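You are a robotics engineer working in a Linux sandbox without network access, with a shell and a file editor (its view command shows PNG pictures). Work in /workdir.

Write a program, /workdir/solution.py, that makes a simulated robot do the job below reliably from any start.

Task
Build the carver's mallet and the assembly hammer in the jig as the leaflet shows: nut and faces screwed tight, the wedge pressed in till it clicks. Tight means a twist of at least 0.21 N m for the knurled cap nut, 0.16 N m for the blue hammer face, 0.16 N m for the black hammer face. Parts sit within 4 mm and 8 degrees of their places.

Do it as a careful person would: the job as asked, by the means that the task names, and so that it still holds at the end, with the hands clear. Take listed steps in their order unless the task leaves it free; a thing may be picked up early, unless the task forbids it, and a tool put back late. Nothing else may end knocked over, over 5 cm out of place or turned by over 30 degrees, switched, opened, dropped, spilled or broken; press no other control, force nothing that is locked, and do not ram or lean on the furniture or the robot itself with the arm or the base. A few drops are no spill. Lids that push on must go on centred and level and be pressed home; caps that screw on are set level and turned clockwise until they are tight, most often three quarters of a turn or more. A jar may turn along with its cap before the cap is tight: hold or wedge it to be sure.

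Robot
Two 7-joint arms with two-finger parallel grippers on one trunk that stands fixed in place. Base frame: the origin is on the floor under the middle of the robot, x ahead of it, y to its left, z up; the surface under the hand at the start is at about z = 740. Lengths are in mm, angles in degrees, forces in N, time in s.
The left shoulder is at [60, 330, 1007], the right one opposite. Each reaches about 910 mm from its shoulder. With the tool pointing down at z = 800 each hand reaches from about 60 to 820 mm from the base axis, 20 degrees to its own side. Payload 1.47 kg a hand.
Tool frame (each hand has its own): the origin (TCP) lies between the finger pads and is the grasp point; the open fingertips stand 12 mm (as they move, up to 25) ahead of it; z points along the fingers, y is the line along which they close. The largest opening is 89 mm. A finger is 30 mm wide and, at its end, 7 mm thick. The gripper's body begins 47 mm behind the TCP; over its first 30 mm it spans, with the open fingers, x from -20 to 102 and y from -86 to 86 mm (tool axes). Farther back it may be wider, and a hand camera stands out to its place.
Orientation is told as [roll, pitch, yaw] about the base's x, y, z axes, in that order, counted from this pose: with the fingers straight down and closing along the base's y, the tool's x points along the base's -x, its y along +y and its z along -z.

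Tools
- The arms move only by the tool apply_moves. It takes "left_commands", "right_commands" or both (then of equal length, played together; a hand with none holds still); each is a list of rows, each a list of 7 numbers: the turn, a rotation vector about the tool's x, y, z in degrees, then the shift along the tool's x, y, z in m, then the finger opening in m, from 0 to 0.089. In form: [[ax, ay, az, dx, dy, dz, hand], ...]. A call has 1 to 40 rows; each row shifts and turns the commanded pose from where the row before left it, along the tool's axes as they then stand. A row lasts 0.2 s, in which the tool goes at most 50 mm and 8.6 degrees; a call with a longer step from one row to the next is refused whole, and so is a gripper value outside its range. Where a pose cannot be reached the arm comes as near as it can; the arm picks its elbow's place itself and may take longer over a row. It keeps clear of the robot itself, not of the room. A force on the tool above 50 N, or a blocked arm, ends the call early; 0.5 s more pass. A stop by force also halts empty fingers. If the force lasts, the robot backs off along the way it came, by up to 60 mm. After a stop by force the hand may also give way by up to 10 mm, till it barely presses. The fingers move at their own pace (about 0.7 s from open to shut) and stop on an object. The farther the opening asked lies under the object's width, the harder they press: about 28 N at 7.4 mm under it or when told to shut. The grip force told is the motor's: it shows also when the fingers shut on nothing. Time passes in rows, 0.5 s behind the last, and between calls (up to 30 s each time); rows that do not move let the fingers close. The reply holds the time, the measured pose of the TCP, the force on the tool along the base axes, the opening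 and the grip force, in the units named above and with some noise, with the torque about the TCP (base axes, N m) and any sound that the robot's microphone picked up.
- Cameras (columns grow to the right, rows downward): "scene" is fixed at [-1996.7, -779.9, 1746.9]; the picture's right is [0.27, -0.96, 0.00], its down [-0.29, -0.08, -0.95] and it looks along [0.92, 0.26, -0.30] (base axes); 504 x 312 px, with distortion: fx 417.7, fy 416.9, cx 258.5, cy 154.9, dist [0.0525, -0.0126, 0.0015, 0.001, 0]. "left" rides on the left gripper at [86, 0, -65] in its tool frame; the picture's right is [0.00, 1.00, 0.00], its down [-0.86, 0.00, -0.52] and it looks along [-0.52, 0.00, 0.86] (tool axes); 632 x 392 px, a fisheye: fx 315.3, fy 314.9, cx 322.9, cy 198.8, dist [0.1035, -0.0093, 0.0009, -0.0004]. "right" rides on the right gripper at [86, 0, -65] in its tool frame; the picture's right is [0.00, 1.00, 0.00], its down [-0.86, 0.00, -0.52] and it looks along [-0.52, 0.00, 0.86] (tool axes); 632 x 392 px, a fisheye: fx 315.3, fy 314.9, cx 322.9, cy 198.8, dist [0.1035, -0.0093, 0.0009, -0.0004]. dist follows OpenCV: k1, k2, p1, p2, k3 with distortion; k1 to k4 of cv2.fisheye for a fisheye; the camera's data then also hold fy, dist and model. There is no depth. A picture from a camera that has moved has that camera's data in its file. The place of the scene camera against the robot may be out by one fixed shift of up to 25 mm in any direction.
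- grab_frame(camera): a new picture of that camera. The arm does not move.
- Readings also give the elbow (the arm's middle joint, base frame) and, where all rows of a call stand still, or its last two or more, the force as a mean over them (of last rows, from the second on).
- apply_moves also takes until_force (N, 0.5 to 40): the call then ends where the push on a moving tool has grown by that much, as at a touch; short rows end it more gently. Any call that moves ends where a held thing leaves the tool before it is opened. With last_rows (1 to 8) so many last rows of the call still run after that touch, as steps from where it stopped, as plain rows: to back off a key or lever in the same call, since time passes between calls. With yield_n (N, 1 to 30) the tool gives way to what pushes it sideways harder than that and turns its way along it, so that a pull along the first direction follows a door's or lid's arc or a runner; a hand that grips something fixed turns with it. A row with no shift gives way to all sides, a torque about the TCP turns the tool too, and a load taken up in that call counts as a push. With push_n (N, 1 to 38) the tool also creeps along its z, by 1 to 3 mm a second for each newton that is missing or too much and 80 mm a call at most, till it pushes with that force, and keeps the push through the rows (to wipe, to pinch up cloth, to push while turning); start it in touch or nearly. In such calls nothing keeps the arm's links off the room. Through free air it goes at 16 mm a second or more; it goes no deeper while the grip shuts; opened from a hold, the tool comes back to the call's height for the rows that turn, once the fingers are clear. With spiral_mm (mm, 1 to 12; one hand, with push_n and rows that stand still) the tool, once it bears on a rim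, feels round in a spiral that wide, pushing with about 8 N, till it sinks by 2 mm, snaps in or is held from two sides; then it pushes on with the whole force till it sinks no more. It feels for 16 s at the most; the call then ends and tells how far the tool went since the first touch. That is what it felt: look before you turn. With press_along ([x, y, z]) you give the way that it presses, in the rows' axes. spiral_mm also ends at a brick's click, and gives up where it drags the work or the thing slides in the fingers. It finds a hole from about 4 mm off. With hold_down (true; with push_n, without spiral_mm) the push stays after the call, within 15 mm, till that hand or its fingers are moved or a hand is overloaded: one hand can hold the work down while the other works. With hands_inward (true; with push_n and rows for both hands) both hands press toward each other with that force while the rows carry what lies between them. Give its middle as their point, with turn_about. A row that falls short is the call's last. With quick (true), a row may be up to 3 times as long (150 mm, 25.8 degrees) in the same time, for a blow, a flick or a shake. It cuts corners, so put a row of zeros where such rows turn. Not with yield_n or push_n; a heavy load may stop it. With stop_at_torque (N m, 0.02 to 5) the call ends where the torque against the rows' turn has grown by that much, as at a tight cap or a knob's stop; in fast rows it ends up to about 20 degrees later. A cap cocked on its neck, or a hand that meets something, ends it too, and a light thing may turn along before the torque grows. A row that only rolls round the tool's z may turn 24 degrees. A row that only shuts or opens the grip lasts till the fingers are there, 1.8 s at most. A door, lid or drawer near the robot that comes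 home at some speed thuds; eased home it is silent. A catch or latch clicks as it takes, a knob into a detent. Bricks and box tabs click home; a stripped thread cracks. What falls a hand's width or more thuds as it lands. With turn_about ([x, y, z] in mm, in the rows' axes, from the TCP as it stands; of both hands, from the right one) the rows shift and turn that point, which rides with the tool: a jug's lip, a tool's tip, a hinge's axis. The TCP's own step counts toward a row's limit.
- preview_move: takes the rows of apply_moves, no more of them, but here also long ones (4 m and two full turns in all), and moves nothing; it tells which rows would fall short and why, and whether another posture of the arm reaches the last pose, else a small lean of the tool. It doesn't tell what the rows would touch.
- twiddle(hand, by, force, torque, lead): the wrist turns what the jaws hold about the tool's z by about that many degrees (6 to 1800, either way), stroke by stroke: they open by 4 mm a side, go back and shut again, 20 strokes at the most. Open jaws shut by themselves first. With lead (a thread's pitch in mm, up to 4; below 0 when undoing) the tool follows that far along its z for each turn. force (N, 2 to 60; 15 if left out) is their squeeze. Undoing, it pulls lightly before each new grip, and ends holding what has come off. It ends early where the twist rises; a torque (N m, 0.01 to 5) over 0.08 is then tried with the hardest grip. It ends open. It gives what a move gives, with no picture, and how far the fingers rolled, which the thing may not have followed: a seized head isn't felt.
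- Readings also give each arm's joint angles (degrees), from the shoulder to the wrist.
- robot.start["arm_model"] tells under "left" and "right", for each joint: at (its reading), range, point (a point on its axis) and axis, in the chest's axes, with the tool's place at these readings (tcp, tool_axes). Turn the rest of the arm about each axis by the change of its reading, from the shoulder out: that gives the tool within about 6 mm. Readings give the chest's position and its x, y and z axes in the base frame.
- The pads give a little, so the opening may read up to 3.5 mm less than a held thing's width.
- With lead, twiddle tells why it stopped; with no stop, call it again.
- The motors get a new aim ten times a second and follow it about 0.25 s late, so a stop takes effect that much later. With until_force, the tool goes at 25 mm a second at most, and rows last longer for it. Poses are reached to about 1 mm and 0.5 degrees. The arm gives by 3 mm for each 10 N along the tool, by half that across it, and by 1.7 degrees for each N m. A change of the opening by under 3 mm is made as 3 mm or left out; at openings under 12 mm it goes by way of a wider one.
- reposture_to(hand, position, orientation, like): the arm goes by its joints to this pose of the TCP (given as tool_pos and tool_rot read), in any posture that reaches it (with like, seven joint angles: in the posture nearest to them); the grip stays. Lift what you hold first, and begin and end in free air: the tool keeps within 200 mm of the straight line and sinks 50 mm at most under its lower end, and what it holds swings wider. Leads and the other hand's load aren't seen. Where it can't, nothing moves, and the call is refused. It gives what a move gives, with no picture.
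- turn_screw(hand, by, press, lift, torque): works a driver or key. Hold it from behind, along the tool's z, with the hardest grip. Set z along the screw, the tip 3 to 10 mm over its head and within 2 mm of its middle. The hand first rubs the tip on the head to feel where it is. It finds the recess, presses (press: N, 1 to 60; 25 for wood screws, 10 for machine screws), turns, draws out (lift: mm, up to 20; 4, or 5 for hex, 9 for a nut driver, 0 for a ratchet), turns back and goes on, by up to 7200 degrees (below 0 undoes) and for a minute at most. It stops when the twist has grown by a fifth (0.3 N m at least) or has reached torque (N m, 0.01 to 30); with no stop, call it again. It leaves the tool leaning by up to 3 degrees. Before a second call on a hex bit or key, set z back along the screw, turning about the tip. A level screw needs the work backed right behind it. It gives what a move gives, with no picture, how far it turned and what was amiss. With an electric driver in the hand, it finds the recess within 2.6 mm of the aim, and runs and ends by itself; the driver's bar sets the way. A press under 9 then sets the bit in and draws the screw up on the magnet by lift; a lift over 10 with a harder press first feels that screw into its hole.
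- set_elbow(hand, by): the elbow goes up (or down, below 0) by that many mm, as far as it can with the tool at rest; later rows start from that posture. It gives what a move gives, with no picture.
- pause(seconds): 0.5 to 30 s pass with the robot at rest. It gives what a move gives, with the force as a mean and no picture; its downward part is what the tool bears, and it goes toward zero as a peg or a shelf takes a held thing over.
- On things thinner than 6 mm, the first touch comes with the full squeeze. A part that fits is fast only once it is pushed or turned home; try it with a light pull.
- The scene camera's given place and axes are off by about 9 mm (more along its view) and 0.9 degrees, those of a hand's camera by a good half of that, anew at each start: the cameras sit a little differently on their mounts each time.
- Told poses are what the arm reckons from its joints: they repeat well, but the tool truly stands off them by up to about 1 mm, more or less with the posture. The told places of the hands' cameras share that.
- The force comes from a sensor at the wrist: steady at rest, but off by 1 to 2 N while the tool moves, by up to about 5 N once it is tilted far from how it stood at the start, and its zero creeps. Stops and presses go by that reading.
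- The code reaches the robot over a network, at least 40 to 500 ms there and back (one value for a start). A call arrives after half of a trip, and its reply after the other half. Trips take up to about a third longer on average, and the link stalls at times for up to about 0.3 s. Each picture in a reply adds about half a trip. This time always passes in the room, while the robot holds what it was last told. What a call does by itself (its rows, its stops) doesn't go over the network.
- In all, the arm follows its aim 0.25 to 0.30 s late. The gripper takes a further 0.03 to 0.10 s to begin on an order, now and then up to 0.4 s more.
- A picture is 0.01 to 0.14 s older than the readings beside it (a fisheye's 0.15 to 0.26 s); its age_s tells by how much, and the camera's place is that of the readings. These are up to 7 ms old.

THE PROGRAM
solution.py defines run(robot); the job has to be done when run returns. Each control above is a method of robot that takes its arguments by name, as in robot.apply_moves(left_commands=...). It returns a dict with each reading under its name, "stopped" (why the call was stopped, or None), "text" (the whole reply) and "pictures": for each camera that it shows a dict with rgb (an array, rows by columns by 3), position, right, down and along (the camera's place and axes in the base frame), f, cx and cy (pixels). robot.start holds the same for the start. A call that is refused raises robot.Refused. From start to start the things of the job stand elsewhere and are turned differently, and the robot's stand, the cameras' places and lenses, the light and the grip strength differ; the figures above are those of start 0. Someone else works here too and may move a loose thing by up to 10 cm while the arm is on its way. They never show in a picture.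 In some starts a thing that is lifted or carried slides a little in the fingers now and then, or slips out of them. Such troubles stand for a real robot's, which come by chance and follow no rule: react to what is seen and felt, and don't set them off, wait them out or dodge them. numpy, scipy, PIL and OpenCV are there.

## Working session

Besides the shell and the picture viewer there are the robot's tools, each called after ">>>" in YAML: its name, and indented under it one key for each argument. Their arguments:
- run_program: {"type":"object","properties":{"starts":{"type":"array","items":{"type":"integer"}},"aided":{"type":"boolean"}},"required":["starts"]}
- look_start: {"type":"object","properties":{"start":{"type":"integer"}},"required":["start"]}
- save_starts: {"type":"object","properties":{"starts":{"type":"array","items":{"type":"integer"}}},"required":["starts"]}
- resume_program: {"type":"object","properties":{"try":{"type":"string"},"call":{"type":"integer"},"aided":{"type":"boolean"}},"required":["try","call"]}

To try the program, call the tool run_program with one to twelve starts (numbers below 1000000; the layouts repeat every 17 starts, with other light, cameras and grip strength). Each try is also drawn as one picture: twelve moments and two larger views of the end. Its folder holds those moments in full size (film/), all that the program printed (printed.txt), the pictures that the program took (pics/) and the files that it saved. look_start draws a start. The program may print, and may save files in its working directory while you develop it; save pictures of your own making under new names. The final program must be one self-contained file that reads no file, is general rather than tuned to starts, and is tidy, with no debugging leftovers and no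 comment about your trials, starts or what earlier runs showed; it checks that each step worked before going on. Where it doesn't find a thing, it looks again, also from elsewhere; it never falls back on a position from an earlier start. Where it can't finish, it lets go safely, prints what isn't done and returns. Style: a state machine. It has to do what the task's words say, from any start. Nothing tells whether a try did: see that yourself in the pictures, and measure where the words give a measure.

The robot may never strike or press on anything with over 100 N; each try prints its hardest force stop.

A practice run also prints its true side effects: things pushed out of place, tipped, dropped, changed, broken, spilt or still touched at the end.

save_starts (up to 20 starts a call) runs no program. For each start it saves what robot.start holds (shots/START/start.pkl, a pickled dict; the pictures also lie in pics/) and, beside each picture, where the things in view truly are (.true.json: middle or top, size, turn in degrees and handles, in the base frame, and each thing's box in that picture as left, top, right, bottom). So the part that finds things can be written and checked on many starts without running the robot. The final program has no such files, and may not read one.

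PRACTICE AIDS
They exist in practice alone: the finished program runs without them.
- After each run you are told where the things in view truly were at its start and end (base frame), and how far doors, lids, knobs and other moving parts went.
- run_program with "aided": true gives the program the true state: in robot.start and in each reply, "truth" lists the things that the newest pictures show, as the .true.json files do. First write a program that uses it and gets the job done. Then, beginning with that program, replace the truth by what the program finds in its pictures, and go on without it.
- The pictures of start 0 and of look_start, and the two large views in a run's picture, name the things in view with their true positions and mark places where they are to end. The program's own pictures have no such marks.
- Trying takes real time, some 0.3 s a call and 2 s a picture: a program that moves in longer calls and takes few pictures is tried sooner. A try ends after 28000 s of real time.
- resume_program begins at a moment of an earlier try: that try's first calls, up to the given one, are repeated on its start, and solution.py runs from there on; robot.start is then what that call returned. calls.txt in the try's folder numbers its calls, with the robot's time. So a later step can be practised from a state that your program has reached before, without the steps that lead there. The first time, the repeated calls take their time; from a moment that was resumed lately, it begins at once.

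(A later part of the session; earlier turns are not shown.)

```bash
cd /workdir && cat src/10_shape.py src/15_parts.py src/20_view.py
```

```text
# ------------------------------------------------------------------ shapes

def oval(a, b, power, count):
    """Points and outward normals round a superellipse."""
    phi = np.arange(count) * 2 * np.pi / count
    way = np.stack([np.cos(phi), np.sin(phi)], axis=1)
    way /= (np.sum(abs(way) ** power, axis=1) ** (1 / power))[:, None]
    normal = unit(np.sign(way) * abs(way) ** (power - 1) / (a, b))
    return np.c_[way * (a, b), np.zeros(count)], np.c_[normal, np.zeros(count)]


class Shape:
    """A rigid thing: the edges that a camera sees of it and the room that it fills."""

    RAY_STEPS = np.r_[1.5:12:1.5, 12:60:3, 60:140:5]

    def __init__(self, spacing=2.0):
        self.spacing = spacing
        self.edges = np.zeros((0, 13))
        self.skins = []
        self.solids = []
        self.hollows = []
        self.bulk = []

    def add_edge(self, points, tangents, normal_a, normal_b, rounding=0.0):
        columns = np.broadcast_arrays(points, tangents, normal_a, normal_b)
        self.edges = np.r_[self.edges, np.c_[np.hstack(columns), np.full(len(points), rounding)]]

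    def add_line(self, start, end, normal_a=Z, normal_b=Z, rounding=0.0):
        start, way = np.asarray(start, float), np.subtract(end, start)
        count = max(2, int(length(way) / self.spacing))
        shares = (np.arange(count)[:, None] + 0.8) / (count + 0.6)
        self.add_edge(start + shares * way, unit(way), normal_a, normal_b, rounding)

    def add_rim(self, centre, a, b, facing, side, power=2, rounding=0.0, count=16):
        """An oval edge. Facing: 1 up, -1 down, 0 painted on a wall. Side: 1 outer, -1 bore, 0 painted on a face."""
        points, out = oval(a, b, power, max(count, int(np.pi * (a + b) / self.spacing)))
        flat, wall = facing * Z, side * out
        self.add_edge(points + centre, np.cross(Z, out), flat if facing else wall, wall if side else flat, rounding)

    def add_loft(self, sections, power=2, pose=np.eye(4), hollow=False):
        """A body through oval sections (z, half width in x, half width in y)."""
        z, a, b = np.array(sections, float).T
        back = inverse(pose)

        def depth(points):
            p = carry(back, points)
            half_x, half_y = np.interp(p[..., 2], z, a), np.interp(p[..., 2], z, b)
            x, y = abs(p[..., 0]) + 1e-6, abs(p[..., 1]) + 1e-6
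            share = ((x / half_x) ** power + (y / half_y) ** power) ** (1 / power)
            return np.minimum(np.hypot(x, y) * (1 / share - 1), np.minimum(p[..., 2] - z[0], z[-1] - p[..., 2]))

        (self.hollows if hollow else self.solids).append(depth)
        if not hollow:
            half = max(a), max(b), (z[-1] - z[0]) / 2
            self.bulk.append((pose @ shift(z=z[0] + half[2]), half, min(half[:2])))
            levels = np.linspace(z[0] + 1, z[-1] - 1, max(2, int((z[-1] - z[0]) / self.spacing)))
            grid = np.array([oval(np.interp(h, z, a), np.interp(h, z, b), power, 48)[0] + h * Z for h in levels])
            grid = carry(pose, grid)
            around = np.roll(grid, -1, axis=1) - np.roll(grid, 1, axis=1)
            self.skins.append((grid, unit(np.cross(around, np.gradient(grid, axis=0)))))

    def add_turned(self, profile, pose=np.eye(4), hollow=False):
        self.add_loft([(z, radius, radius) for z, radius in profile], 2, pose, hollow)

    def add_box(self, low, high, rounding=0.0, edges=True):
        middle, half = np.add(low, high) / 2, np.subtract(high, low) / 2
        self.solids.append(lambda points: np.min(half - abs(points - middle), axis=-1))
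        self.bulk.append((shift(*middle), half, 0.0))
        if edges:
            for (along, u, v), s, t in itertools.product(((X, Y, Z), (Y, Z, X), (Z, X, Y)), (-1, 1), (-1, 1)):
                centre = middle + (s * u + t * v) * half
                self.add_line(centre - along * half, centre + along * half, s * u, t * v, rounding)

    def depth(self, points):
        """About how far the points lie inside the thing; below zero outside."""
        inside = np.max([solid(points) for solid in self.solids], axis=0)
        for hollow in self.hollows:
            inside = np.minimum(inside, -hollow(points))
        return inside

    def hides(self, points, eye, margin):
        rays = points[:, None] + unit(eye - points)[:, None] * self.RAY_STEPS[:, None]
        return np.max(self.depth(rays), axis=1) > -margin

    def corners(self):
        return np.concatenate([carry(centre, CORNERS * half) for centre, half, _ in self.bulk])

    @cached_property
    def surface(self):
        return np.concatenate([self.edges[:, :3]] + [grid.reshape(-1, 3) for grid, _ in self.skins])

    def lowered(self, pose, level):
        """The pose, moved up or down till the thing touches that level."""
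        return moved(pose, (level - np.min(carry(pose, self.surface)[:, 2])) * Z)

    def screens(self, points, eye):
        """Which of the points, however far off, lie behind the thing."""
        corners, rays = self.corners(), points - eye + 1e-9
        crossings = np.sort([(corners.min(axis=0) - 1 - eye) / rays, (corners.max(axis=0) + 1 - eye) / rays], axis=0)
        enter = np.maximum(crossings[0].max(axis=1), 0)
        leave = np.minimum(crossings[1].min(axis=1), 1 - 2 / length(rays))
        behind = enter < leave
        samples = eye + rays[behind] * np.linspace(enter[behind], leave[behind], 24)[..., None]
        behind[behind] = np.max(self.depth(samples), axis=0) > -0.5
        return behind

    def outline(self, eye):
        """Points, tangents and weights of the edges that are seen from there."""
        points, tangents, normal_a, normal_b, rounding = np.hsplit(self.edges, [3, 6, 9, 12])
        sight = unit(eye - points)
        front_a, front_b = dot(normal_a, sight), dot(normal_b, sight)
        painted = dot(normal_a, normal_b) > 0.99
        crease = (front_a > 0) & (front_b > 0)
        corner = normal_a + normal_b
        grazing = unit(np.cross(tangents, sight))
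        grazing *= np.sign(dot(grazing, corner))[:, None]
        points = points + rounding * (np.where(crease[:, None], unit(corner), grazing) - corner)
        seen = np.maximum(front_a, front_b) > np.where(painted, 0.25, 0.0)
        found = [(points[seen], tangents[seen], np.where(crease & ~painted, 0.3, 1.0)[seen])]
        for grid, normals in self.skins:
            front = dot(normals, eye - grid)
            i, j = np.nonzero(front * np.roll(front, -1, axis=1) < 0)
            k = (j + 1) % grid.shape[1]
            share = (front[i, j] / (front[i, j] - front[i, k]))[:, None]
            limb = grid[i, j] * (1 - share) + grid[i, k] * share
            normal = normals[i, j] * (1 - share) + normals[i, k] * share
            found.append((limb, unit(np.cross(normal, eye - limb)), np.ones(len(limb))))
        points, tangents, weights = (np.concatenate(column) for column in zip(*found))
        seen = ~self.hides(points, eye, -0.35 - 1.5 * np.clip(self.depth(points), 0, 1.2))
        return points[seen], tangents[seen], weights[seen]


@dataclass
class Cluster:
    """Shapes that are joined, each with its pose."""
    members: list

    def outline(self, eye):
        found = []
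        for shape, pose in self.members:
            points, tangents, weights = shape.outline(carry(inverse(pose), eye))
            points, seen = carry(pose, points), np.ones(len(points), bool)
            for other, at in self.members:
                if other is not shape:
                    seen &= ~other.screens(carry(inverse(at), points), carry(inverse(at), eye))
            found.append((points[seen], tangents[seen] @ pose[:3, :3].T, weights[seen]))
        return [np.concatenate(column) for column in zip(*found)]


# ------------------------------------------------------------------- parts
# A part's z is its axis in the assembly and starts at the side that goes on first.
# Oval parts are wide along y. The jig's x points away from the robot.

PLATE_TOP, SOCKET_TOP = 10.3, 52.3
MALLET_SOCKET, HAMMER_SOCKET = (50.0, 70.3), (-45.8, -70.2)
MALLET_SHOULDER, SPINDLE_END, MALLET_END = 118.0, 222.0, 235.0
HAMMER_SHOULDER, HAMMER_END = 180.5, 237.0
HEAD_AXIS, HEAD_END, STUD_END = 22.0, 45.0, 54.0
BLADE = 19.0


def jig_shape():
    shape = Shape(3.0)
    shape.add_box((-100.3, -115.3, 0), (100.3, 115.3, PLATE_TOP), 0.3)
    shape.edges = shape.edges[shape.edges[:, 2] > PLATE_TOP - 0.01]
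    for x, y in itertools.product((-91.7, 91.7), (-106.6, 106.6)):
        shape.add_rim((x, y, PLATE_TOP + 0.3), 4.2, 4.2, 1, 0)
    card = PLATE_TOP + 0.8
    for x in (-80.5, -20.0):
        shape.add_line((x, 101.4, card), (x, -29.2, card))
    for y in (101.4, 60.5, 42.6, 32.2, 14.4, 4.2, -29.2):
        shape.add_line((-73, y, card), (-27, y, card))
    for (x, y), a, b, power in ((MALLET_SOCKET, 16.7, 16.7, 2), (HAMMER_SOCKET, 12.3, 16.8, 2.9)):
        shape.add_turned([(PLATE_TOP, 31.6), (SOCKET_TOP, 31.6)], shift(x, y))
        shape.add_loft([(PLATE_TOP, a, b), (SOCKET_TOP + 5, a, b)], power, shift(x, y), hollow=True)
        shape.add_rim((x, y, SOCKET_TOP), 31.6, 31.6, 1, 1)
        shape.add_rim((x, y, SOCKET_TOP), a, b, 1, 0, power)
    return shape


def mallet_handle_shape():
    shape = Shape(2.5)
    shape.add_turned([(0, 13.5), (3, 15.9), (40, 16.1), (60, 15.6), (85, 13.5), (102, 13.3), (115, 15.9),
                      (MALLET_SHOULDER, 15.9)])
    shape.add_turned([(MALLET_SHOULDER, 9), (217.6, 9), (SPINDLE_END, 4.5)])
    shape.add_turned([(SPINDLE_END, 3.3), (MALLET_END, 3.3)])
    shape.add_rim(0 * Z, 15.9, 15.9, -1, 1, rounding=4.0)
    shape.add_rim(MALLET_SHOULDER * Z, 15.9, 15.9, 1, 1)
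    shape.add_rim(217.6 * Z, 9, 9, 1, 1)
    shape.add_rim(MALLET_END * Z, 3.3, 3.3, 1, 1)
    return shape


def hammer_handle_shape():
    shape = Shape(2.5)
    shape.add_loft([(0, 11.7, 16.1), (45, 11.7, 16.1), (90, 10.2, 14.5), (130, 9.3, 12), (155, 9.3, 12.2),
                    (175, 11.7, 15.6), (HAMMER_SHOULDER, 11.7, 15.6)], 2.8)
    shape.add_loft([(HAMMER_SHOULDER, 8.6, 11.9), (HAMMER_END, 8.6, 11.9)], 2.8)
    shape.add_rim(0 * Z, 11.7, 16.1, -1, 1, 2.8, 3.4)
    shape.add_rim(HAMMER_SHOULDER * Z, 11.7, 15.6, 1, 1, 2.8)
    shape.add_rim(HAMMER_END * Z, 8.6, 11.9, 1, 1, 2.8, 2.5)
    return shape


def ring_shape(height, top, bottom, bore, power=2):
    shape = Shape(1.8)
    shape.add_loft([(0, *bottom), (height, *top)], power)
    shape.add_loft([(-5, *bore), (height + 5, *bore)], power, hollow=True)
    for z, facing, outer in ((0, -1, bottom), (height, 1, top)):
        shape.add_rim(z * Z, *outer, facing, 1, power)
        shape.add_rim(z * Z, *bore, facing, -1, power)
    return shape


def nut_shape():
    shape = Shape(1.5)
    shape.add_turned([(0, 15.8), (13.4, 15.8), (16.2, 14), (18.4, 8), (19.8, 1)])
    shape.add_rim(0 * Z, 15.8, 15.8, -1, 1)
    shape.add_rim(0 * Z, 5, 5, -1, 0, count=48)
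    shape.add_rim(13.4 * Z, 15.8, 15.8, 1, 0)
    return shape


def face_shape():
    shape = Shape()
    shape.add_turned([(0, 22.9), (21.5, 22.9), (24, 20.5)])
    shape.add_rim(0 * Z, 22.9, 22.9, -1, 1, rounding=0.6)
    shape.add_rim(0 * Z, 5, 5, -1, 0, count=48)
    shape.add_rim(24 * Z, 22.9, 22.9, 1, 1, rounding=4.0)
    return shape


def wedge_shape():
    shape = Shape(1.2)
    shape.add_box((-6.9, -15.9, BLADE), (6.9, 15.9, 33), 1.4)
    shape.add_box((-0.5, -9.6, 0), (0.5, 9.6, BLADE + 4))
    return shape


def head_shape():
    shape = Shape()
    barrel = [(-HEAD_END, 22.8), (-22, 25), (0, 25.3), (22, 25), (HEAD_END, 22.8)]
    for end in (-1, 1):
        shape.add_rim(end * HEAD_END * Z, 22.8, 22.8, end, 1, rounding=3.0)
        shape.add_rim(end * STUD_END * Z, 3.1, 3.1, end, 1)
        shape.add_rim(end * 32.9 * Z, 23.8, 23.8, 0, 1)
        shape.add_rim(end * 40.2 * Z, 23.2, 23.2, 0, 1)
    lying = shift(z=HEAD_AXIS) @ turn(X, 90)
    shape.edges[:, :12] = (shape.edges[:, :12].reshape(-1, 4, 3) @ lying[:3, :3].T).reshape(-1, 12)
    shape.edges[:, 2] = np.clip(shape.edges[:, 2] + HEAD_AXIS, 0, 2 * HEAD_AXIS)
    shape.add_turned(barrel, lying)
    shape.add_turned([(-STUD_END, 3.1), (STUD_END, 3.1)], lying)
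    shape.hollows.append(lambda points: abs(points[..., 2] - HEAD_AXIS) - HEAD_AXIS)
    skin = shape.skins[0][0]
    skin[..., 2] = np.clip(skin[..., 2], 0, 2 * HEAD_AXIS)
    for z, facing in ((0, -1), (2 * HEAD_AXIS, 1)):
        shape.add_rim(z * Z, 9.0, 12.4, facing, 0, 2.9)
    return shape


def block_shape():
    shape = Shape(3.0)
    shape.add_box((-25, -30, 0), (25, 30, 25), 0.5)
    for x in (-3, 3):
        shape.add_line((x, -30, 25), (x, 30, 25))
    return shape


def leaflet_shape():
    """A board that leans back over its prop, from the middle of its lower edge."""
    shape = Shape(8.0)
    leaning = shift(z=4.5) @ turn(Y, 30)
    shape.add_box((0, -212, 0), (60, 212, 3), edges=False)
    shape.bulk.append((leaning @ shift(50, 0, 152), np.array([50, 214, 154]), 0.0))
    for start, end in (((0, -212, 0), (0, 212, 0)), ((0, -212, 0), (0, -212, 280)), ((0, 212, 0), (0, 212, 280))):
        shape.add_line(carry(leaning, start), carry(leaning, end))
    return shape


def rest_shape():
    """The wooden rest under a handle, from the table under the handle's butt, along x."""
    shape = Shape()
    shape.add_box((10, -27, 0), (205, 27, 10), edges=False)
    for start, end in ((18, 36), (173, 200)):
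        shape.add_box((start, -26, 0), (end, 26, 28), edges=False)
    return shape


# ----------------------------------------------------------------- cameras

def fingertip(opening):
    """How far the fingertips stand ahead of the TCP: they swing on 55 mm links."""
    return np.sqrt(55.0 ** 2 - (opening / 2 - 8.9) ** 2) - 30.0


def finger_shape(opening):
    shape, tip = Shape(), fingertip(opening)
    for side in (-1, 1):
        for inner, outer, front, back in ((0, 8, 0, 25), (0, 16, 25, 45), (-6, 42, 45, 70)):
            near, far = sorted((side * (opening / 2 + inner), side * (opening / 2 + outer)))
            shape.add_box((-15.5, near, tip - back), (15.5, far, tip - front), edges=False)
    return shape


class Camera:
    """A hand's fisheye, with corrections to the mount and lens that the robot tells."""

    DOUBT = np.array([4, 4, 4, 0.6, 0.6, 0.6, 1.0, 1.0, 1.0])

    def __init__(self, picture, tool):
        told = shift(*picture["position"])
        axes = np.array([picture["right"], picture["down"], picture["along"]]).T
        told[:3, :3] = Rotation.from_matrix(axes).as_matrix()
        self.told_mount = inverse(tool) @ told
        self.focal = np.array([picture["f"], picture["fy"]])
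        self.centre = np.array([picture["cx"], picture["cy"]])
        self.distortion = np.r_[1.0, picture["dist"]][::-1]
        self.correction = np.zeros(len(self.DOUBT))

    @property
    def mount(self):
        return self.told_mount @ nudge(self.correction)

    def pixels(self, points):
        radius = np.hypot(points[..., 0], points[..., 1]) + 1e-9
        theta = np.arctan2(radius, points[..., 2])
        scale = theta * np.polyval(self.distortion, np.minimum(theta, 1.5) ** 2) / radius
        focal, centre = self.focal + self.correction[6], self.centre + self.correction[7:9]
        return points[..., :2] * scale[..., None] * focal + centre


def sample(image, pixels, outside=0):
    flat = pixels.reshape(len(pixels), -1, 2).astype(np.float32)
    values = cv2.remap(image, flat, None, cv2.INTER_LINEAR, borderValue=[outside] * 4)
    return values.reshape(pixels.shape[:-1] + image.shape[2:])


class View:
    """One picture of a hand's camera, taken at rest."""

    def __init__(self, camera, rgb, tool, opening):
        self.camera, self.tool = camera, tool
        self.rgb = cv2.GaussianBlur(np.asarray(rgb, np.float32), (0, 0), 0.7)
        self.noise = 0.3 + np.median(length(np.diff(self.rgb, axis=1)))
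        self.fingers = finger_shape(opening)

    @cached_property
    def tints(self):
        """Brightness, redness and blueness of each pixel, less those of the mat, the least red wide area."""
        red, green, blue = np.log(self.rgb + 12).transpose(2, 0, 1)
        tints = np.dstack([(red + green + blue) / 3, red - green, blue - green])
        some = tints[::3, ::3].reshape(-1, 3)
        return tints - np.median(some[abs(some[:, 1] - np.percentile(some[:, 1], 14)) < 0.05], axis=0)

    @property
    def pose(self):
        return self.tool @ self.camera.mount

    def pixels(self, points):
        return self.camera.pixels(carry(inverse(self.pose), points))

    def window(self, others):
        """A mask of the pixels that lie clear of the fingers and of the other (shape, pose)."""
        mask = np.zeros(self.rgb.shape[:2], np.uint8)
        mask[5:-5, 5:-5] = 1
        for shape, pose in [(self.fingers, self.tool), *others]:
            for centre, half, _ in shape.bulk:
                corners = self.pixels(carry(pose @ centre, CORNERS * np.add(half, 3)))
                cv2.fillConvexPoly(mask, cv2.convexHull(corners.astype(np.int32)), 0)
        return mask

    def shows(self, points, others=()):
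        """Which points lie in the picture, with neither the fingers nor the other (shape, pose) before them."""
        pixels, eye = self.pixels(points), place(self.pose)
        seen = np.all((pixels > 4) & (pixels < np.array(self.rgb.shape[1::-1]) - 5), axis=-1)
        for shape, pose in [(self.fingers, self.tool), *others]:
            back = inverse(pose)
            seen[seen] = ~shape.screens(carry(back, points[seen]), carry(back, eye))
        return seen

    def trace(self, shape, pose, others=()):
        """The visible outline of a shape: its points, their pixels, the normals there, and weights."""
        points, tangents, weights = shape.outline(place(inverse(pose) @ self.pose))
        seen = self.shows(carry(pose, points), others)
        points, tangents = points[seen], tangents[seen]
        pixels = self.pixels(carry(pose, points))
        way = unit(self.pixels(carry(pose, points + 0.1 * tangents)) - pixels)
        return points, pixels, way[:, ::-1] * (1, -1), weights[seen]

    def nearest_edges(self, pixels, normals, reach):
        """For each pixel the distance along its normal to the likeliest edge, and how clear that is."""
        steps = np.arange(-np.ceil(reach) - 1.5, np.ceil(reach) + 1.6, 0.5)
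        line = pixels[:, None] + steps[:, None] * normals[:, None]
        aside = (normals[:, ::-1] * (1, -1))[:, None]
        before, middle, after = (sample(self.rgb, line + k * aside) for k in (-1.3, 0, 1.3))
        colour = (before + middle + after) / 3
        slope = length(colour[:, 2:] - colour[:, :-2])
        askew = length(after - before)[:, 2:-2] / 2.6
        left, top, right, steps = slope[:, :-2], slope[:, 1:-1], slope[:, 2:], steps[2:-2]
        peak = (top >= left) & (top > right) & (top > 1.5 * askew)
        clear = peak * np.clip(top / self.noise - 1.0, 0, None)
        best = np.argmax(np.sqrt(clear) * np.exp(-(steps / reach) ** 2), axis=1)
        left, top, right, clear = (a[np.arange(len(best)), best] for a in (left, top, right, clear))
        offsets = steps[best] + 0.25 * (left - right) / np.minimum(left - 2 * top + right, -1e-6)
        return np.where(clear > 0, offsets, 0.0), clear / (clear + 1.0)


@dataclass
class Match:
    """Outline points of a shape and the picture's edges that they belong on."""
    view: View
    points: np.ndarray
    targets: np.ndarray
    normals: np.ndarray
    weights: np.ndarray
    clear: np.ndarray

    def gaps(self, pose):
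        return dot(self.view.pixels(carry(pose, self.points)) - self.targets, self.normals)

    def support(self, pose):
        return np.sum(self.weights * np.minimum(2 * self.clear, 1) * np.exp(-(self.gaps(pose) / 1.3) ** 2))


def match_outline(view, shape, pose, reach, others=()):
    points, pixels, normals, weights = view.trace(shape, pose, others)
    if len(points) < 8:
        return None
    offsets, clear = view.nearest_edges(pixels, normals, reach)
    return Match(view, points, pixels + offsets[:, None] * normals, normals, weights, clear)


def fit(views, shape, pose, doubt, reaches=(5, 3, 2), others=(), frame=None, cameras=(), settled=None):
    """Moves a shape, and corrects the given cameras, till its outline lies on the pictures' edges.

    Doubt: how far it may shift along and turn about the axes of the frame. Settled: matches known beforehand.
    Returns the pose and the share of the outline that the pictures bear out.
    """
    frame = shift(*place(pose)) if frame is None else frame
    start = inverse(frame) @ pose
    doubt = np.concatenate([doubt] + [camera.DOUBT for camera in cameras])
    state = np.concatenate([np.zeros(6)] + [camera.correction for camera in cameras])
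    free = np.flatnonzero(doubt)

    def adopt(values):
        for camera, correction in zip(cameras, values[6:].reshape(-1, len(Camera.DOUBT))):
            camera.correction = correction.copy()
        return frame @ nudge(values) @ start

    def gaps(values):
        trial = adopt(values)
        return np.concatenate([match.gaps(trial) for match in matches])

    for reach in reaches:
        matches = settled or list(filter(None, (match_outline(view, shape, pose, reach, others) for view in views)))
        if not matches:
            return pose, 0.0
        now = gaps(state)
        slopes = np.array([gaps(state + 0.01 * way) - now for way in np.eye(len(state))[free]]).T / 0.01
        trust, step = np.concatenate([match.weights * match.clear for match in matches]), np.zeros(len(free))
        for scale in (reach, reach / 2, reach / 3):
            weighted = slopes.T * trust / (1 + ((now + slopes @ step) / scale) ** 2)
            step = -np.linalg.solve(weighted @ slopes + np.diag(doubt[free] ** -2.0),
                                    weighted @ now + state[free] / doubt[free] ** 2)
        state[free] += step
        pose = adopt(state)
    return pose, sum(match.support(pose) for match in matches) / sum(match.weights.sum() for match in matches)
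```

```bash
cd /workdir && cat mk.py dev.py x_drop.py tfall.py ed.py ev.sh lg.sh
```

```text
# mk.py [--stop part] [--resume rundir call] [--with extra.py]  -> dev build of solution.py
import sys,glob,pickle,base64,zlib
a=sys.argv[1:];stop=a[a.index('--stop')+1] if '--stop' in a else None;res=None;c0=0
if '--resume' in a:
    i=a.index('--resume');first,states,_=pickle.load(open(f'runs/{a[i+1]}/dump.pkl','rb'));c0=int(a[i+2])
    first.pop('truth',None);res=base64.b64encode(zlib.compress(pickle.dumps((first,states[c0])))).decode()
s=''.join(open(f).read() for f in sorted(glob.glob('src/*.py')))+open('dev.py').read()+f'STOP={stop!r}\nCALL0={c0}\nRESUME={res!r}\n'
if '--with' in a:s+=open(a[a.index('--with')+1]).read()
compile(s,'solution.py','exec');open('solution.py','w').write(s)


# ---- development harness
import pickle, base64, time, traceback, zlib
np.set_printoptions(precision=2, suppress=True, linewidth=200)
LOGF = None; CALLS = [0]; VIEWS = []; STATES = {}; JOB = []
def note(*a):
    if LOGF: print('   #', *[round(float(x), 3) if isinstance(x, (float, np.floating)) else x for x in a], file=LOGF, flush=True)
def all_things(b): return (b.jig, b.leaflet, b.block, *b.parts)
def flat(r): return r and {**vars(r), 'grip': vars(r.grip), 'helper': flat(r.helper)}
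def unflat(d): return d and Reach(**{**d, 'grip': Grip(**d['grip']), 'helper': unflat(d['helper'])})
def snap(job):
    b = job.bench
    return dict(poses={t.name: t.pose for t in all_things(b)}, done=[p.name for p in b.done], rests=[p for s, p in b.rests], bare=b.bare.astype(np.float16), table=b.table, sounds=list(job.link.sounds), ways=[a.way_out for a in job.arms],
                arms=[(a.camera.correction, a.offset, a.asked, a.load and a.load.name, a.load_pose) for a in job.arms],
                errand=job.errand and (job.errand.part.name, job.errand.arm.hand, None, flat(job.errand.fetch), flat(job.errand.bring), job.errand.to_seat))
def restore(job, s):
    b = job.bench; by = {t.name: t for t in all_things(b)}
    for k, p in s['poses'].items(): by[k].pose = p
    b.done = [by[k] for k in s['done']]; b.rests = [(rest_shape(), p) for p in s['rests']]; b.bare = s['bare'].astype(float); b.table = s['table']
    job.link.sounds = s.get('sounds', ['snap'])
    for a, w in zip(job.arms, s.get('ways', ())): a.way_out = w
    if len(b.bare): b.bare[:, 2] = b.table
    for a, (c, o, k, l, lp) in zip(job.arms, s['arms']): a.camera.correction, a.offset, a.asked, a.load, a.load_pose = c, o, k, by.get(l), lp
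    if s.get('errand'):
        p, h, g, f, br, ts = s['errand']; job.errand = Errand(by[p], job.arms[HANDS.index(h)], unflat(f), unflat(br), ts)
class Spy:
    def __init__(s, robot): s.robot = robot; s.start = robot.start; s.Refused = robot.Refused; s.last = robot.start
    def __getattr__(s, name):
        def f(**k):
            CALLS[0] += 1
            try: r = getattr(s.robot, name)(**k)
            except s.Refused as e: CALLS[0] -= 1; print(CALLS[0], name, 'REFUSED', e, np.round(k.get('like', 0)), file=LOGF, flush=True); raise
            h = k.get('hand') or k.get('camera') or next((x for x in HANDS if x + '_commands' in k), None) or s.__dict__.get('h', 'left'); s.h = h
            if name == 'grab_frame':
                a = JOB[0].arms[HANDS.index(h)]
                VIEWS.append(dict(call=CALLS[0], hand=h, rgb=r['pictures'][h]['rgb'], tool=a.pose, opening=a.opening, truth=r.get('truth'), state=snap(JOB[0]), tag=s.__dict__.get('tag')))
                print(CALLS[0], 'pic', h, 'view', len(VIEWS) - 1, file=LOGF, flush=True); return r
            known = tuple(x + ':' for x in r)
            extra = [l for l in r['text'].split('\n') if not l.startswith(('time', 'left_', 'right_', 'chest', 'left joints', 'right joints'))]
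            if name == 'preview_move': print(CALLS[0], 'preview', r['text'][:400].replace('\n', ' '), file=LOGF, flush=True); return r
            if name == 'reposture_to' or len(k.get(h + '_commands', '')) > 3: extra.insert(0, 'q %s' % np.round(r[h + '_joint angles']).astype(int))
            rows = k.get(h + '_commands')
            print(CALLS[0], r['time'], name[:5], h[0], len(rows) if rows else '', {a: b for a, b in k.items() if 'comm' not in a and a not in ('hand', 'position', 'orientation', 'like', 'seconds', 'turn_about', 'press_along')} or '',
                  r[h + '_tool_pos'], 'F', r[h + '_contact_force'], 'M', r[h + '_moment'], 'o', r[h + '_opening'], r[h + '_grasp_force'], ' '.join(extra)[:400], file=LOGF, flush=True)
            return r
        return f
def run(robot):
    global LOGF
    LOGF = open('log.txt', 'w'); spy = Spy(robot)
    if RESUME:
        start, state = pickle.loads(zlib.decompress(base64.b64decode(RESUME)))
        for p in start['pictures'].values(): p['rgb'] = np.zeros((392, 632, 3), np.uint8)
        spy.start = start
    first = {**spy.start, 'pictures': {h: {k: v for k, v in spy.start['pictures'][h].items() if k != 'rgb'} for h in HANDS}}
    job = Job(spy); JOB[:] = [job]
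    def traced(name, f):
        def g():
            e = job.errand; spy.tag = (name, e and e.part.name)
            print('==', name, '' if name in ('choose', 'survey') or not e else '%s %s tilt %.0f' % (e.part.name, e.arm.hand, angle_between(e.fetch.grip.pose[:3, 2], -Z)), 'after call', CALLS[0], 'cpu %.0f' % time.process_time(), file=LOGF, flush=True)
            STATES.setdefault(CALLS[0], {**snap(job), 'state': name})
            if name == 'choose':
                if STOP and STOP in [p.name for p in job.bench.done]: return None
            try: return f()
            except Setback as s: note('SETBACK', s); raise
        return g
    src = list(vars(Job))
    for name in src[src.index('survey'):]:
        if callable(getattr(job, name)) and not name.startswith('_') and getattr(Job, name).__code__.co_argcount == 1 and name not in ('check_hold',): setattr(job, name, traced(name, getattr(job, name)))
    if RESUME:
        restore(job, state); job.arms[0].link.reply = robot.start; job.survey = getattr(job, state.get('state', 'choose')); CALLS[0] = CALL0
    try: job.run()
    except Exception: traceback.print_exc(file=LOGF); print('EXC', traceback.format_exc()[-200:])
    finally: LOGF.flush(); pickle.dump((first, STATES, VIEWS), open('dump.pkl', 'wb'))

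RS = {}
TN={'mallet handle':'round mallet handle','hammer handle':'oval hammer handle','cap nut':'knurled cap nut','collar':'oval steel collar','hammer head':'banded hammer head','wedge':'red wedge','black face':'black hammer face','blue face':'blue hammer face'}
tn=lambda k:TN.get(k,k.replace(' ring',' head ring'))
old_bring = Job.bring
def x_bring(self):
    e, b, spy = self.errand, self.bench, self.link.robot; arm, part = e.arm, e.part
    if not RS: RS['r'] = np.random.default_rng(int(abs(spy.start['left_tool_pos'][0]) * 10)); RS['h'] = RS['r'].random() < .4
    R = RS['r']
    if 'handle' in part.name and not RS['h']: return old_bring(self)
    u = R.random(); mode = 'lift' if u < .35 else 'carry'
    if mode == 'lift':
        d = unit(arm.pose[:3, 0] * (1, 1, 0)); p = arm.pose; g = moved(p, R.uniform(25, 48) * d); s = inverse(p) @ g
        if b.room().clearance(carry_balls(moved(p, 100 * d), hand_balls(80)))[0] < 10 or arm.chain.follow(arm.posture, moved(p, 100 * d)) is None or b.room().clearance(arm.arm_balls(arm.chain.follow(arm.posture, moved(p, 100 * d))))[0] < 10: mode = 'carry'
        else:
            arm.asked = e.fetch.grip.width + 12; arm.play([s, s])
    if mode == 'carry':
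        w = [arm.posture, *arm.way_to(e.bring.posture, b.room())]
        q = np.concatenate([np.linspace(x, y, int(abs(x - y).max() / 5) + 2)[1:] for x, y in itertools.pairwise(w)])
        arm.trace(q[:max(1, int(len(q) * R.uniform(0.1, 1.1)))]); arm.grip(e.fetch.grip.width + 12)
    note('DROP', part.name, mode, place(arm.pose)); arm.load = None; self.link.call('pause', seconds=2)
    spy.tag = ('search', part.name, mode, tuple(place(arm.pose)), tuple(part.middle(e.fetch.pose)))
    below = np.r_[place(arm.pose)[:2], b.table]
    t = next((t for t in spy.robot.grab_frame(camera='scene')['truth'] if t['name'] == tn(part.name)), None); CALLS[0] += 1
    try:
        for yaw in (-50, 50): self.look_at(arm, below, 280, [(s * yaw, tilt) for s in (1, 0.4, 2, 3) for tilt in (20, 40, 0)])
        t = next((t for v in VIEWS[-2:] for t in v['truth'] if t['name'] == tn(part.name)), t)
        note('TRUTH', part.name, t)
        if t and t['centre'][2] > 735:
            spy.tag = ('close',) + spy.tag[1:]
            for yaw in (80, 0, -80): self.look_at(arm, np.array(t['centre'], float), 215, [(yaw + s, tilt) for tilt in (20, 0, 40) for s in (0, 30, -30)])
    except Setback as s: note('X', s)
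    if t:
        s = Shape(); h = 25 if 'handle' not in part.name else 60; s.add_box((-h, -h, 0), (h, h, t['foot_top_z'][1] - 740), edges=False); b.rests.append((s, shift(*t['centre'][:2], 740)))
    part.pose = b.seat_pose(part); b.parts.remove(part); self.setbacks = 0
    return self.choose
Job.bring = x_bring
old_rec = Job.recover
def x_rec(self):
    if self.setbacks > 2 and self.bench.to_do and len(self.bench.bare):
        p = (self.bench.missing or self.bench.to_do)[0]; p.pose = self.bench.seat_pose(p); self.bench.parts.remove(p); self.setbacks = 0; note('SKIP', p.name)
    return old_rec(self)
Job.recover = x_rec
exec(open('t3.py').read());import sys,os
DBG=[]
def cases(s):
    run=f'024_start{s}';V=views(run);G={};old=[v for v in V if v.tag[0]=='survey'];gone={}
    for v in V:
        if v.tag and len(v.tag)>2:G.setdefault(v.tag[1],[]).append(v)
    for k,vs in G.items():
        ts=[v.truth[tn(k)] for v in vs if tn(k) in v.truth]
        if not ts or ts[-1]['centre'][2]<735:continue
        st=vs[0].d['state'];known=[(P[n].shape,p) for n,p in st['poses'].items() if p is not None and n!=k]
        yield k,ts[-1],vs,old,st,known,dict(gone)
        gone[k]=ts[-1]
def mkchart(vs,st,known,gone,c,r):
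    ch=Chart(vs,st['table'],[(P[n].shape,st['poses'][n]) for n in st['done']],c[:2]-r,c[:2]+r)
    for sh,p in known+[(rest_shape(),p) for p in st['rests'][:2]]:ch.claim(sh,p)
    return ch
def ttilt(k,pose):
    a=angle_between(pose[:3,1 if k=='hammer head' else 2],Z);return 180-a if k=='black face' else a
if __name__=='__main__':
  for s in map(int,sys.argv[1:]):
    o=[];ok=[];t0=time.time();R={}
    for k,t,vs,old,st,known,gone in cases(s):
        c=np.array(t['centre'],float);cl=[v for v in vs if v.tag[0]=='close']
        if len(cl)<2 or c[2]>850:continue
        r=170 if 'handle' in k else 90 if 'head' in k else 60;c0=c+np.random.default_rng(0).uniform(-10,10,3);DBG.clear()
        m,pose=mkchart(cl,st,known,gone,c0,r).fallen(P[k],Chart(old,st['table'],(),c0[:2]-r,c0[:2]+r),known);R[k]=(t,list(DBG))
        if pose is None:o.append(k+' NONE');continue
        e=length(P[k].middle(pose)-c);a=ttilt(k,pose);da=min(abs(a-t['tilt']),abs(180-a-t['tilt']) if 'ring' in k or 'disc' in k or 'head' in k else 999)
        w=max([d[0] for d in DBG if angle_between(d[1][:3,2],pose[:3,2])>60]+[0])
        if w>.93*max(d[0] for d in DBG) and 'disc' not in k and 'head' not in k:o.append('~%s t%d %.2f/%.2f'%(k,t['tilt'],w,m))
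        if e>3 or da>7:o.append('%s(t%d f%.0f) m%.2f e%.0f a%.0f'%(k,t['tilt'],t['foot_top_z'][0]-740,m,e,a))
        else:ok.append(m)
    pickle.dump(R,open(f'drops/{s}.pkl','wb'))
    print(s,'%.0fs'%(time.time()-t0),'ok',len(ok),np.sort(ok)[:3],' | '.join(o),flush=True)
def sub(f,*pairs):
    s=open(f).read()
    for a,b in pairs:
        if isinstance(a,tuple): i=s.index(a[0]);j=s.index(a[1],i);s=s[:i]+b+s[j:]
        else:
            assert a in s,(f,a);s=s.replace(a,b)
    open(f,'w').write(s)
#!/bin/bash
# ev.sh runprefix : events per run
for d in runs/$1*; do echo "--- $d"; awk '/^== /{s=$2" "$3" "$4; if(n>2)print "attempts",p,n; n=0} /left to go/{n++;p=s} /in hand/{h=$0} /SLID/{print s,h} /twists|SETBACK|lean|pressed|REFUSED|Traceback|Error/{print s,$0} /heard/{sub(/ .*heard/," heard");print s,$0}' $d/log.txt | sed -E 's/ +/ /g; s/# //' | cut -c1-170 | head -${2:-30}; done
#!/bin/bash
# lg.sh rundir from-regex [to-regex] [width]
sed -n "/$2/,/${3:-ZZZZ}/p" runs/$1/log.txt | sed -E "s/stops so far: [0-9]+, the hardest at [0-9]+ N//; s/\((left|right) hand\): the force on the tool changed by as much as was asked.*/FORCE/; s/; the commanded pose.*//; s/'//g; s/ +/ /g; s/until_force/uf/; s/stopped in row/STOP/" | cut -c1-${4:-170}
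```

```bash
cd /workdir && cat t3.py dv.py tfar.py && sed -n 1,100p src/30_kin.py
```

```text
exec(open('dv.py').read());exec(open('dev.py').read().split('class Spy')[0].replace('def note','def note_'))
def job_at(run,call,**q):
    first,ST,VV=pickle.load(open(f'runs/{run}/dump.pkl','rb'));del VV
    for p in first['pictures'].values(): p['rgb']=np.zeros((392,632,3),np.uint8)
    class R: start=first
    j=Job(R);restore(j,ST[call]);j.link.reply=dict(first)
    for a in j.arms:
        j.link.reply[a.hand+'_joint angles']=q.get(a.hand,a.home);j.link.reply[a.hand+'_opening']=a.asked+10*bool(a.load)
    return j
# views of a dev run
exec(open('sv.py').read())
def views(run):
    first,ST,VV=pickle.load(open(f'runs/{run}/dump.pkl','rb'));out=[]
    last=ST[max(ST)]
    cams={h:Camera(first['pictures'][h],read_pose(first,h)) for h in HANDS}
    for h,a in zip(HANDS,last['arms']):cams[h].correction=a[0]
    for d in VV:
        i=HANDS.index(d['hand']);v=View(cams[d['hand']],d['rgb'],moved(d['tool'],d['state']['arms'][i][1]-last['arms'][i][1]),d['opening']);v.raw=d['rgb'];v.d=d;v.tag=d['tag'];v.hand=d['hand'];v.call=d['call']
        v.truth={t['name']:t for t in d['truth'] or []};v.poses=d['state']['poses'];v.load_pose=d['state']['arms'][i][4];out.append(v)
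    return out
B=Bench([]);P={t.name:t for t in (B.jig,B.leaflet,B.block,*B.parts)}
def sheet(f,ims,n=3):
    ims=list(ims);save(f,[ims[k:k+n] for k in range(0,len(ims),n)])
def lab(im,t):
    im=np.ascontiguousarray(im);cv2.putText(im,str(t),(4,14),0,.45,(255,255,255),1,cv2.LINE_AA);return im
# tfar.py mode layouts : planner on displaced (far) or fallen (odd) parts
exec(open('tplan.py').read().split('if __name__')[0])
mode=sys.argv[1]
for n in map(int,sys.argv[2:]):
    link,arms,b=setup(n);o=[];R=np.random.default_rng(n);J=place(b.jig.pose);cnt=Counter();slow=0
    for p in b.parts[2:]:
        if not b.stays_in_reach(p):e=b.errand(p);p.pose=e.bring.pose;o.append('stage '+p.name)
    for p in b.parts:
        p0=p.pose;room=b.room(p);k=0
        for _ in range(60):
            d=carry(turn(Z,R.uniform(0,360)),(R.uniform(70,100) if mode=='far' else R.uniform(10,70),0,0));c=shift(*p.middle(p0))
            rot=turn(Z,R.uniform(-40,40));tag=''
            if mode=='odd':
                ax,an=((Y,90),(X,90),(X,180))[R.integers(3)] if p.name in('brass cone','cap nut','collar','black face','blue face','wedge') else (Y,R.choice([45,90])) if 'head' in p.name else (Y,90)
                pose=turn(Z,R.uniform(0,360))@turn(ax,an);pose=p.shape.lowered(moved(pose,p.middle(p0)+d-p.middle(pose)),740);tag='%s%d'%('XY'[ax is Y],an)
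            else:pose=p.shape.lowered(moved(c@rot@inverse(c)@p0,d),740)
            if room.gaps(np.c_[carry(pose,p.shape.surface),0*p.shape.surface[:,0]]).min()<(12 if mode=='far' else 2) or p.middle(pose)[0]<J[0]-225:continue
            p.pose=pose;t=time.time()
            try:
                e=b.errand(p);cnt['direct' if e.to_seat else 'relay']+=1
                if mode=='odd' and e.bring.tipped or e.bring.tipped:o.append('%s %s t%d d%.0f'%(p.name[:7],tag,e.bring.tipped,carry(e.bring.pose,p.shape.surface)[:,2].min()-740))
            except Setback:cnt['FAIL']+=1;o.append('**%s %s %s'%(p.name,tag,p.middle(pose)[:2].round()))
            slow=max(slow,time.time()-t);k+=1
            if k>=(2 if mode=='far' else 1):break
        b.done.append(p);p.pose=b.seat_pose(p)
    print(n,J[:2].round(),'slow %.0f'%slow,dict(cnt),' | '.join(o),flush=True)
# -------------------------------------------------------------- kinematics

def spins(axis, angles):
    """Rotation matrices about one axis for many angles in radians."""
    cross = np.cross(np.eye(3), axis)
    angles = np.asarray(angles)[..., None, None]
    return np.eye(3) + np.sin(angles) * cross + (1 - np.cos(angles)) * cross @ cross


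def apply(matrices, vectors):
    return (matrices @ vectors[..., None])[..., 0]


class Chain:
    """An arm whose joints turn about z and y by turns when it stands upright."""

    AXES = (Z, Y, Z, Y, Z, Y, Z)
    COMFORT = np.array([(-130, 130), (-70, 95), (-110, 110), (34, 152), (-168, 168), (-75, 135), (-168, 168)])

    def __init__(self, start, hand):
        model = start["arm_model"][hand]
        pose = shift(*start["chest position"])
        pose[:3, :3] = np.transpose(start["chest axes"])
        points, signs = [], []
        for point, axis, angle, upright in zip(model["point"], model["axis"], model["at"], self.AXES):
            points.append(carry(pose, point))
            signs.append(np.sign(pose[:3, :3] @ axis @ upright))
            pose = pose @ shift(*point) @ turn(unit(np.array(axis)), -angle) @ inverse(shift(*point))
        self.signs = np.array(signs)
        self.shoulder = points[1]
        self.upper, self.fore = points[3] - points[1], points[5] - points[3]
        self.hand = carry(pose, model["tcp"]) - points[5]
        self.tool_axes = Rotation.from_matrix(pose[:3, :3] @ np.transpose(model["tool_axes"])).as_matrix()
        limits = np.array(model["range"])
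        self.low = np.maximum(limits[:, 0] + 5, self.COMFORT[:, 0])
        self.high = np.minimum(limits[:, 1] - 5, self.COMFORT[:, 1])

    def forward(self, postures):
        """Tool poses, elbows and wrists for rows of joint angles."""
        angles = np.radians(np.atleast_2d(postures) * self.signs)
        turns = list(itertools.accumulate((spins(a, q) for a, q in zip(self.AXES, angles.T)), np.matmul))
        elbows = self.shoulder + turns[2] @ self.upper
        wrists = elbows + turns[3] @ self.fore
        tools = np.tile(np.eye(4), (len(angles), 1, 1))
        tools[:, :3, :3], tools[:, :3, 3] = turns[6] @ self.tool_axes, wrists + turns[5] @ self.hand
        return tools, elbows, wrists

    def postures(self, tool):
        """All rows of joint angles that give this pose, for a sweep of the last joint."""
        q7 = np.radians(np.tile(np.arange(self.low[6], self.high[6], 2.0), 2))
        branch = np.repeat((-1, 1), len(q7) // 2)
        hand = tool[:3, :3] @ self.tool_axes.T @ spins(Z, -q7)
        span = place(tool) - hand @ self.hand - self.shoulder
        upper, fore = length(self.upper), length(self.fore)
        straight = np.arctan2(self.upper[0], self.upper[2]) - np.arctan2(self.fore[0], self.fore[2])
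        with np.errstate(invalid="ignore"):
            q4 = straight + np.arccos((dot(span, span) - upper ** 2 - fore ** 2) / (2 * upper * fore))
            in_fore = spins(Y, -q4) @ self.upper + self.fore
            in_hand = apply(hand.transpose(0, 2, 1), span)
            q6 = branch * np.arccos(in_fore[:, 2] / np.hypot(in_hand[:, 0], in_hand[:, 2]))
        q6 -= np.arctan2(in_hand[:, 0], in_hand[:, 2])
        bent = apply(spins(Y, q6), in_hand)
        q5 = np.arctan2(0, in_fore[:, 0]) - np.arctan2(bent[:, 1], bent[:, 0])
        arm = hand @ spins(Y, -q6) @ spins(Z, -q5) @ spins(Y, -q4)
        q1, q3 = np.arctan2(arm[:, 1, 2], arm[:, 0, 2]), np.arctan2(arm[:, 2, 1], -arm[:, 2, 0])
        q2 = np.arccos(np.clip(arm[:, 2, 2], -1, 1))
        angles = np.r_[np.c_[q1, q2, q3, q4, q5, q6, q7], np.c_[q1 + np.pi, -q2, q3 + np.pi, q4, q5, q6, q7]]
        angles = (np.degrees(angles[np.isfinite(angles).all(axis=1)]) * self.signs + 180) % 360 - 180
        return angles[np.all((angles >= self.low) & (angles <= self.high), axis=1)]

    def strain(self, postures):
        """How awkward postures are: the elbow swung out, or a joint near its end."""
        room = np.minimum(postures - self.low, self.high - postures)
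        return (postures[..., 2] / 45) ** 2 + (postures[..., 4] / 140) ** 2 + np.sum(np.exp(-room / 10), axis=-1)

    def follow(self, posture, tool):
        """The posture that a straight move to this pose leads to, the joints turning the least; or None."""
        for _ in range(8):
            tools = self.forward(posture + 1e-4 * np.eye(8, 7, -1))[0]
            errors = ((tool - tools)[:, :3] / (1, 1, 1, 300)).reshape(8, -1)
            if length(errors[0]) < 5e-4:
                return posture if np.all((posture >= self.low) & (posture <= self.high)) else None
            step = np.linalg.lstsq((errors[0] - errors[1:]).T / 1e-4, errors[0], rcond=1e-3)[0]
            posture = posture + step * min(1, 15 / length(step))
        return None

    def easiest(self, tool, count=3):
        """A few clearly different postures for this pose, the least strained first."""
        postures, found = self.postures(tool), []
        while len(postures) and len(found) < count:
            found.append(postures[np.argmin(self.strain(postures))])
            postures = postures[np.max(abs(postures - found[-1]), axis=1) > 25]
        return found


def aimed(yaw, tilt):
    """A tool that leans from straight down towards a heading, with its camera on that side."""
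    return turn(Z, yaw) @ turn(Y, -tilt) @ turn(X, 180)
```

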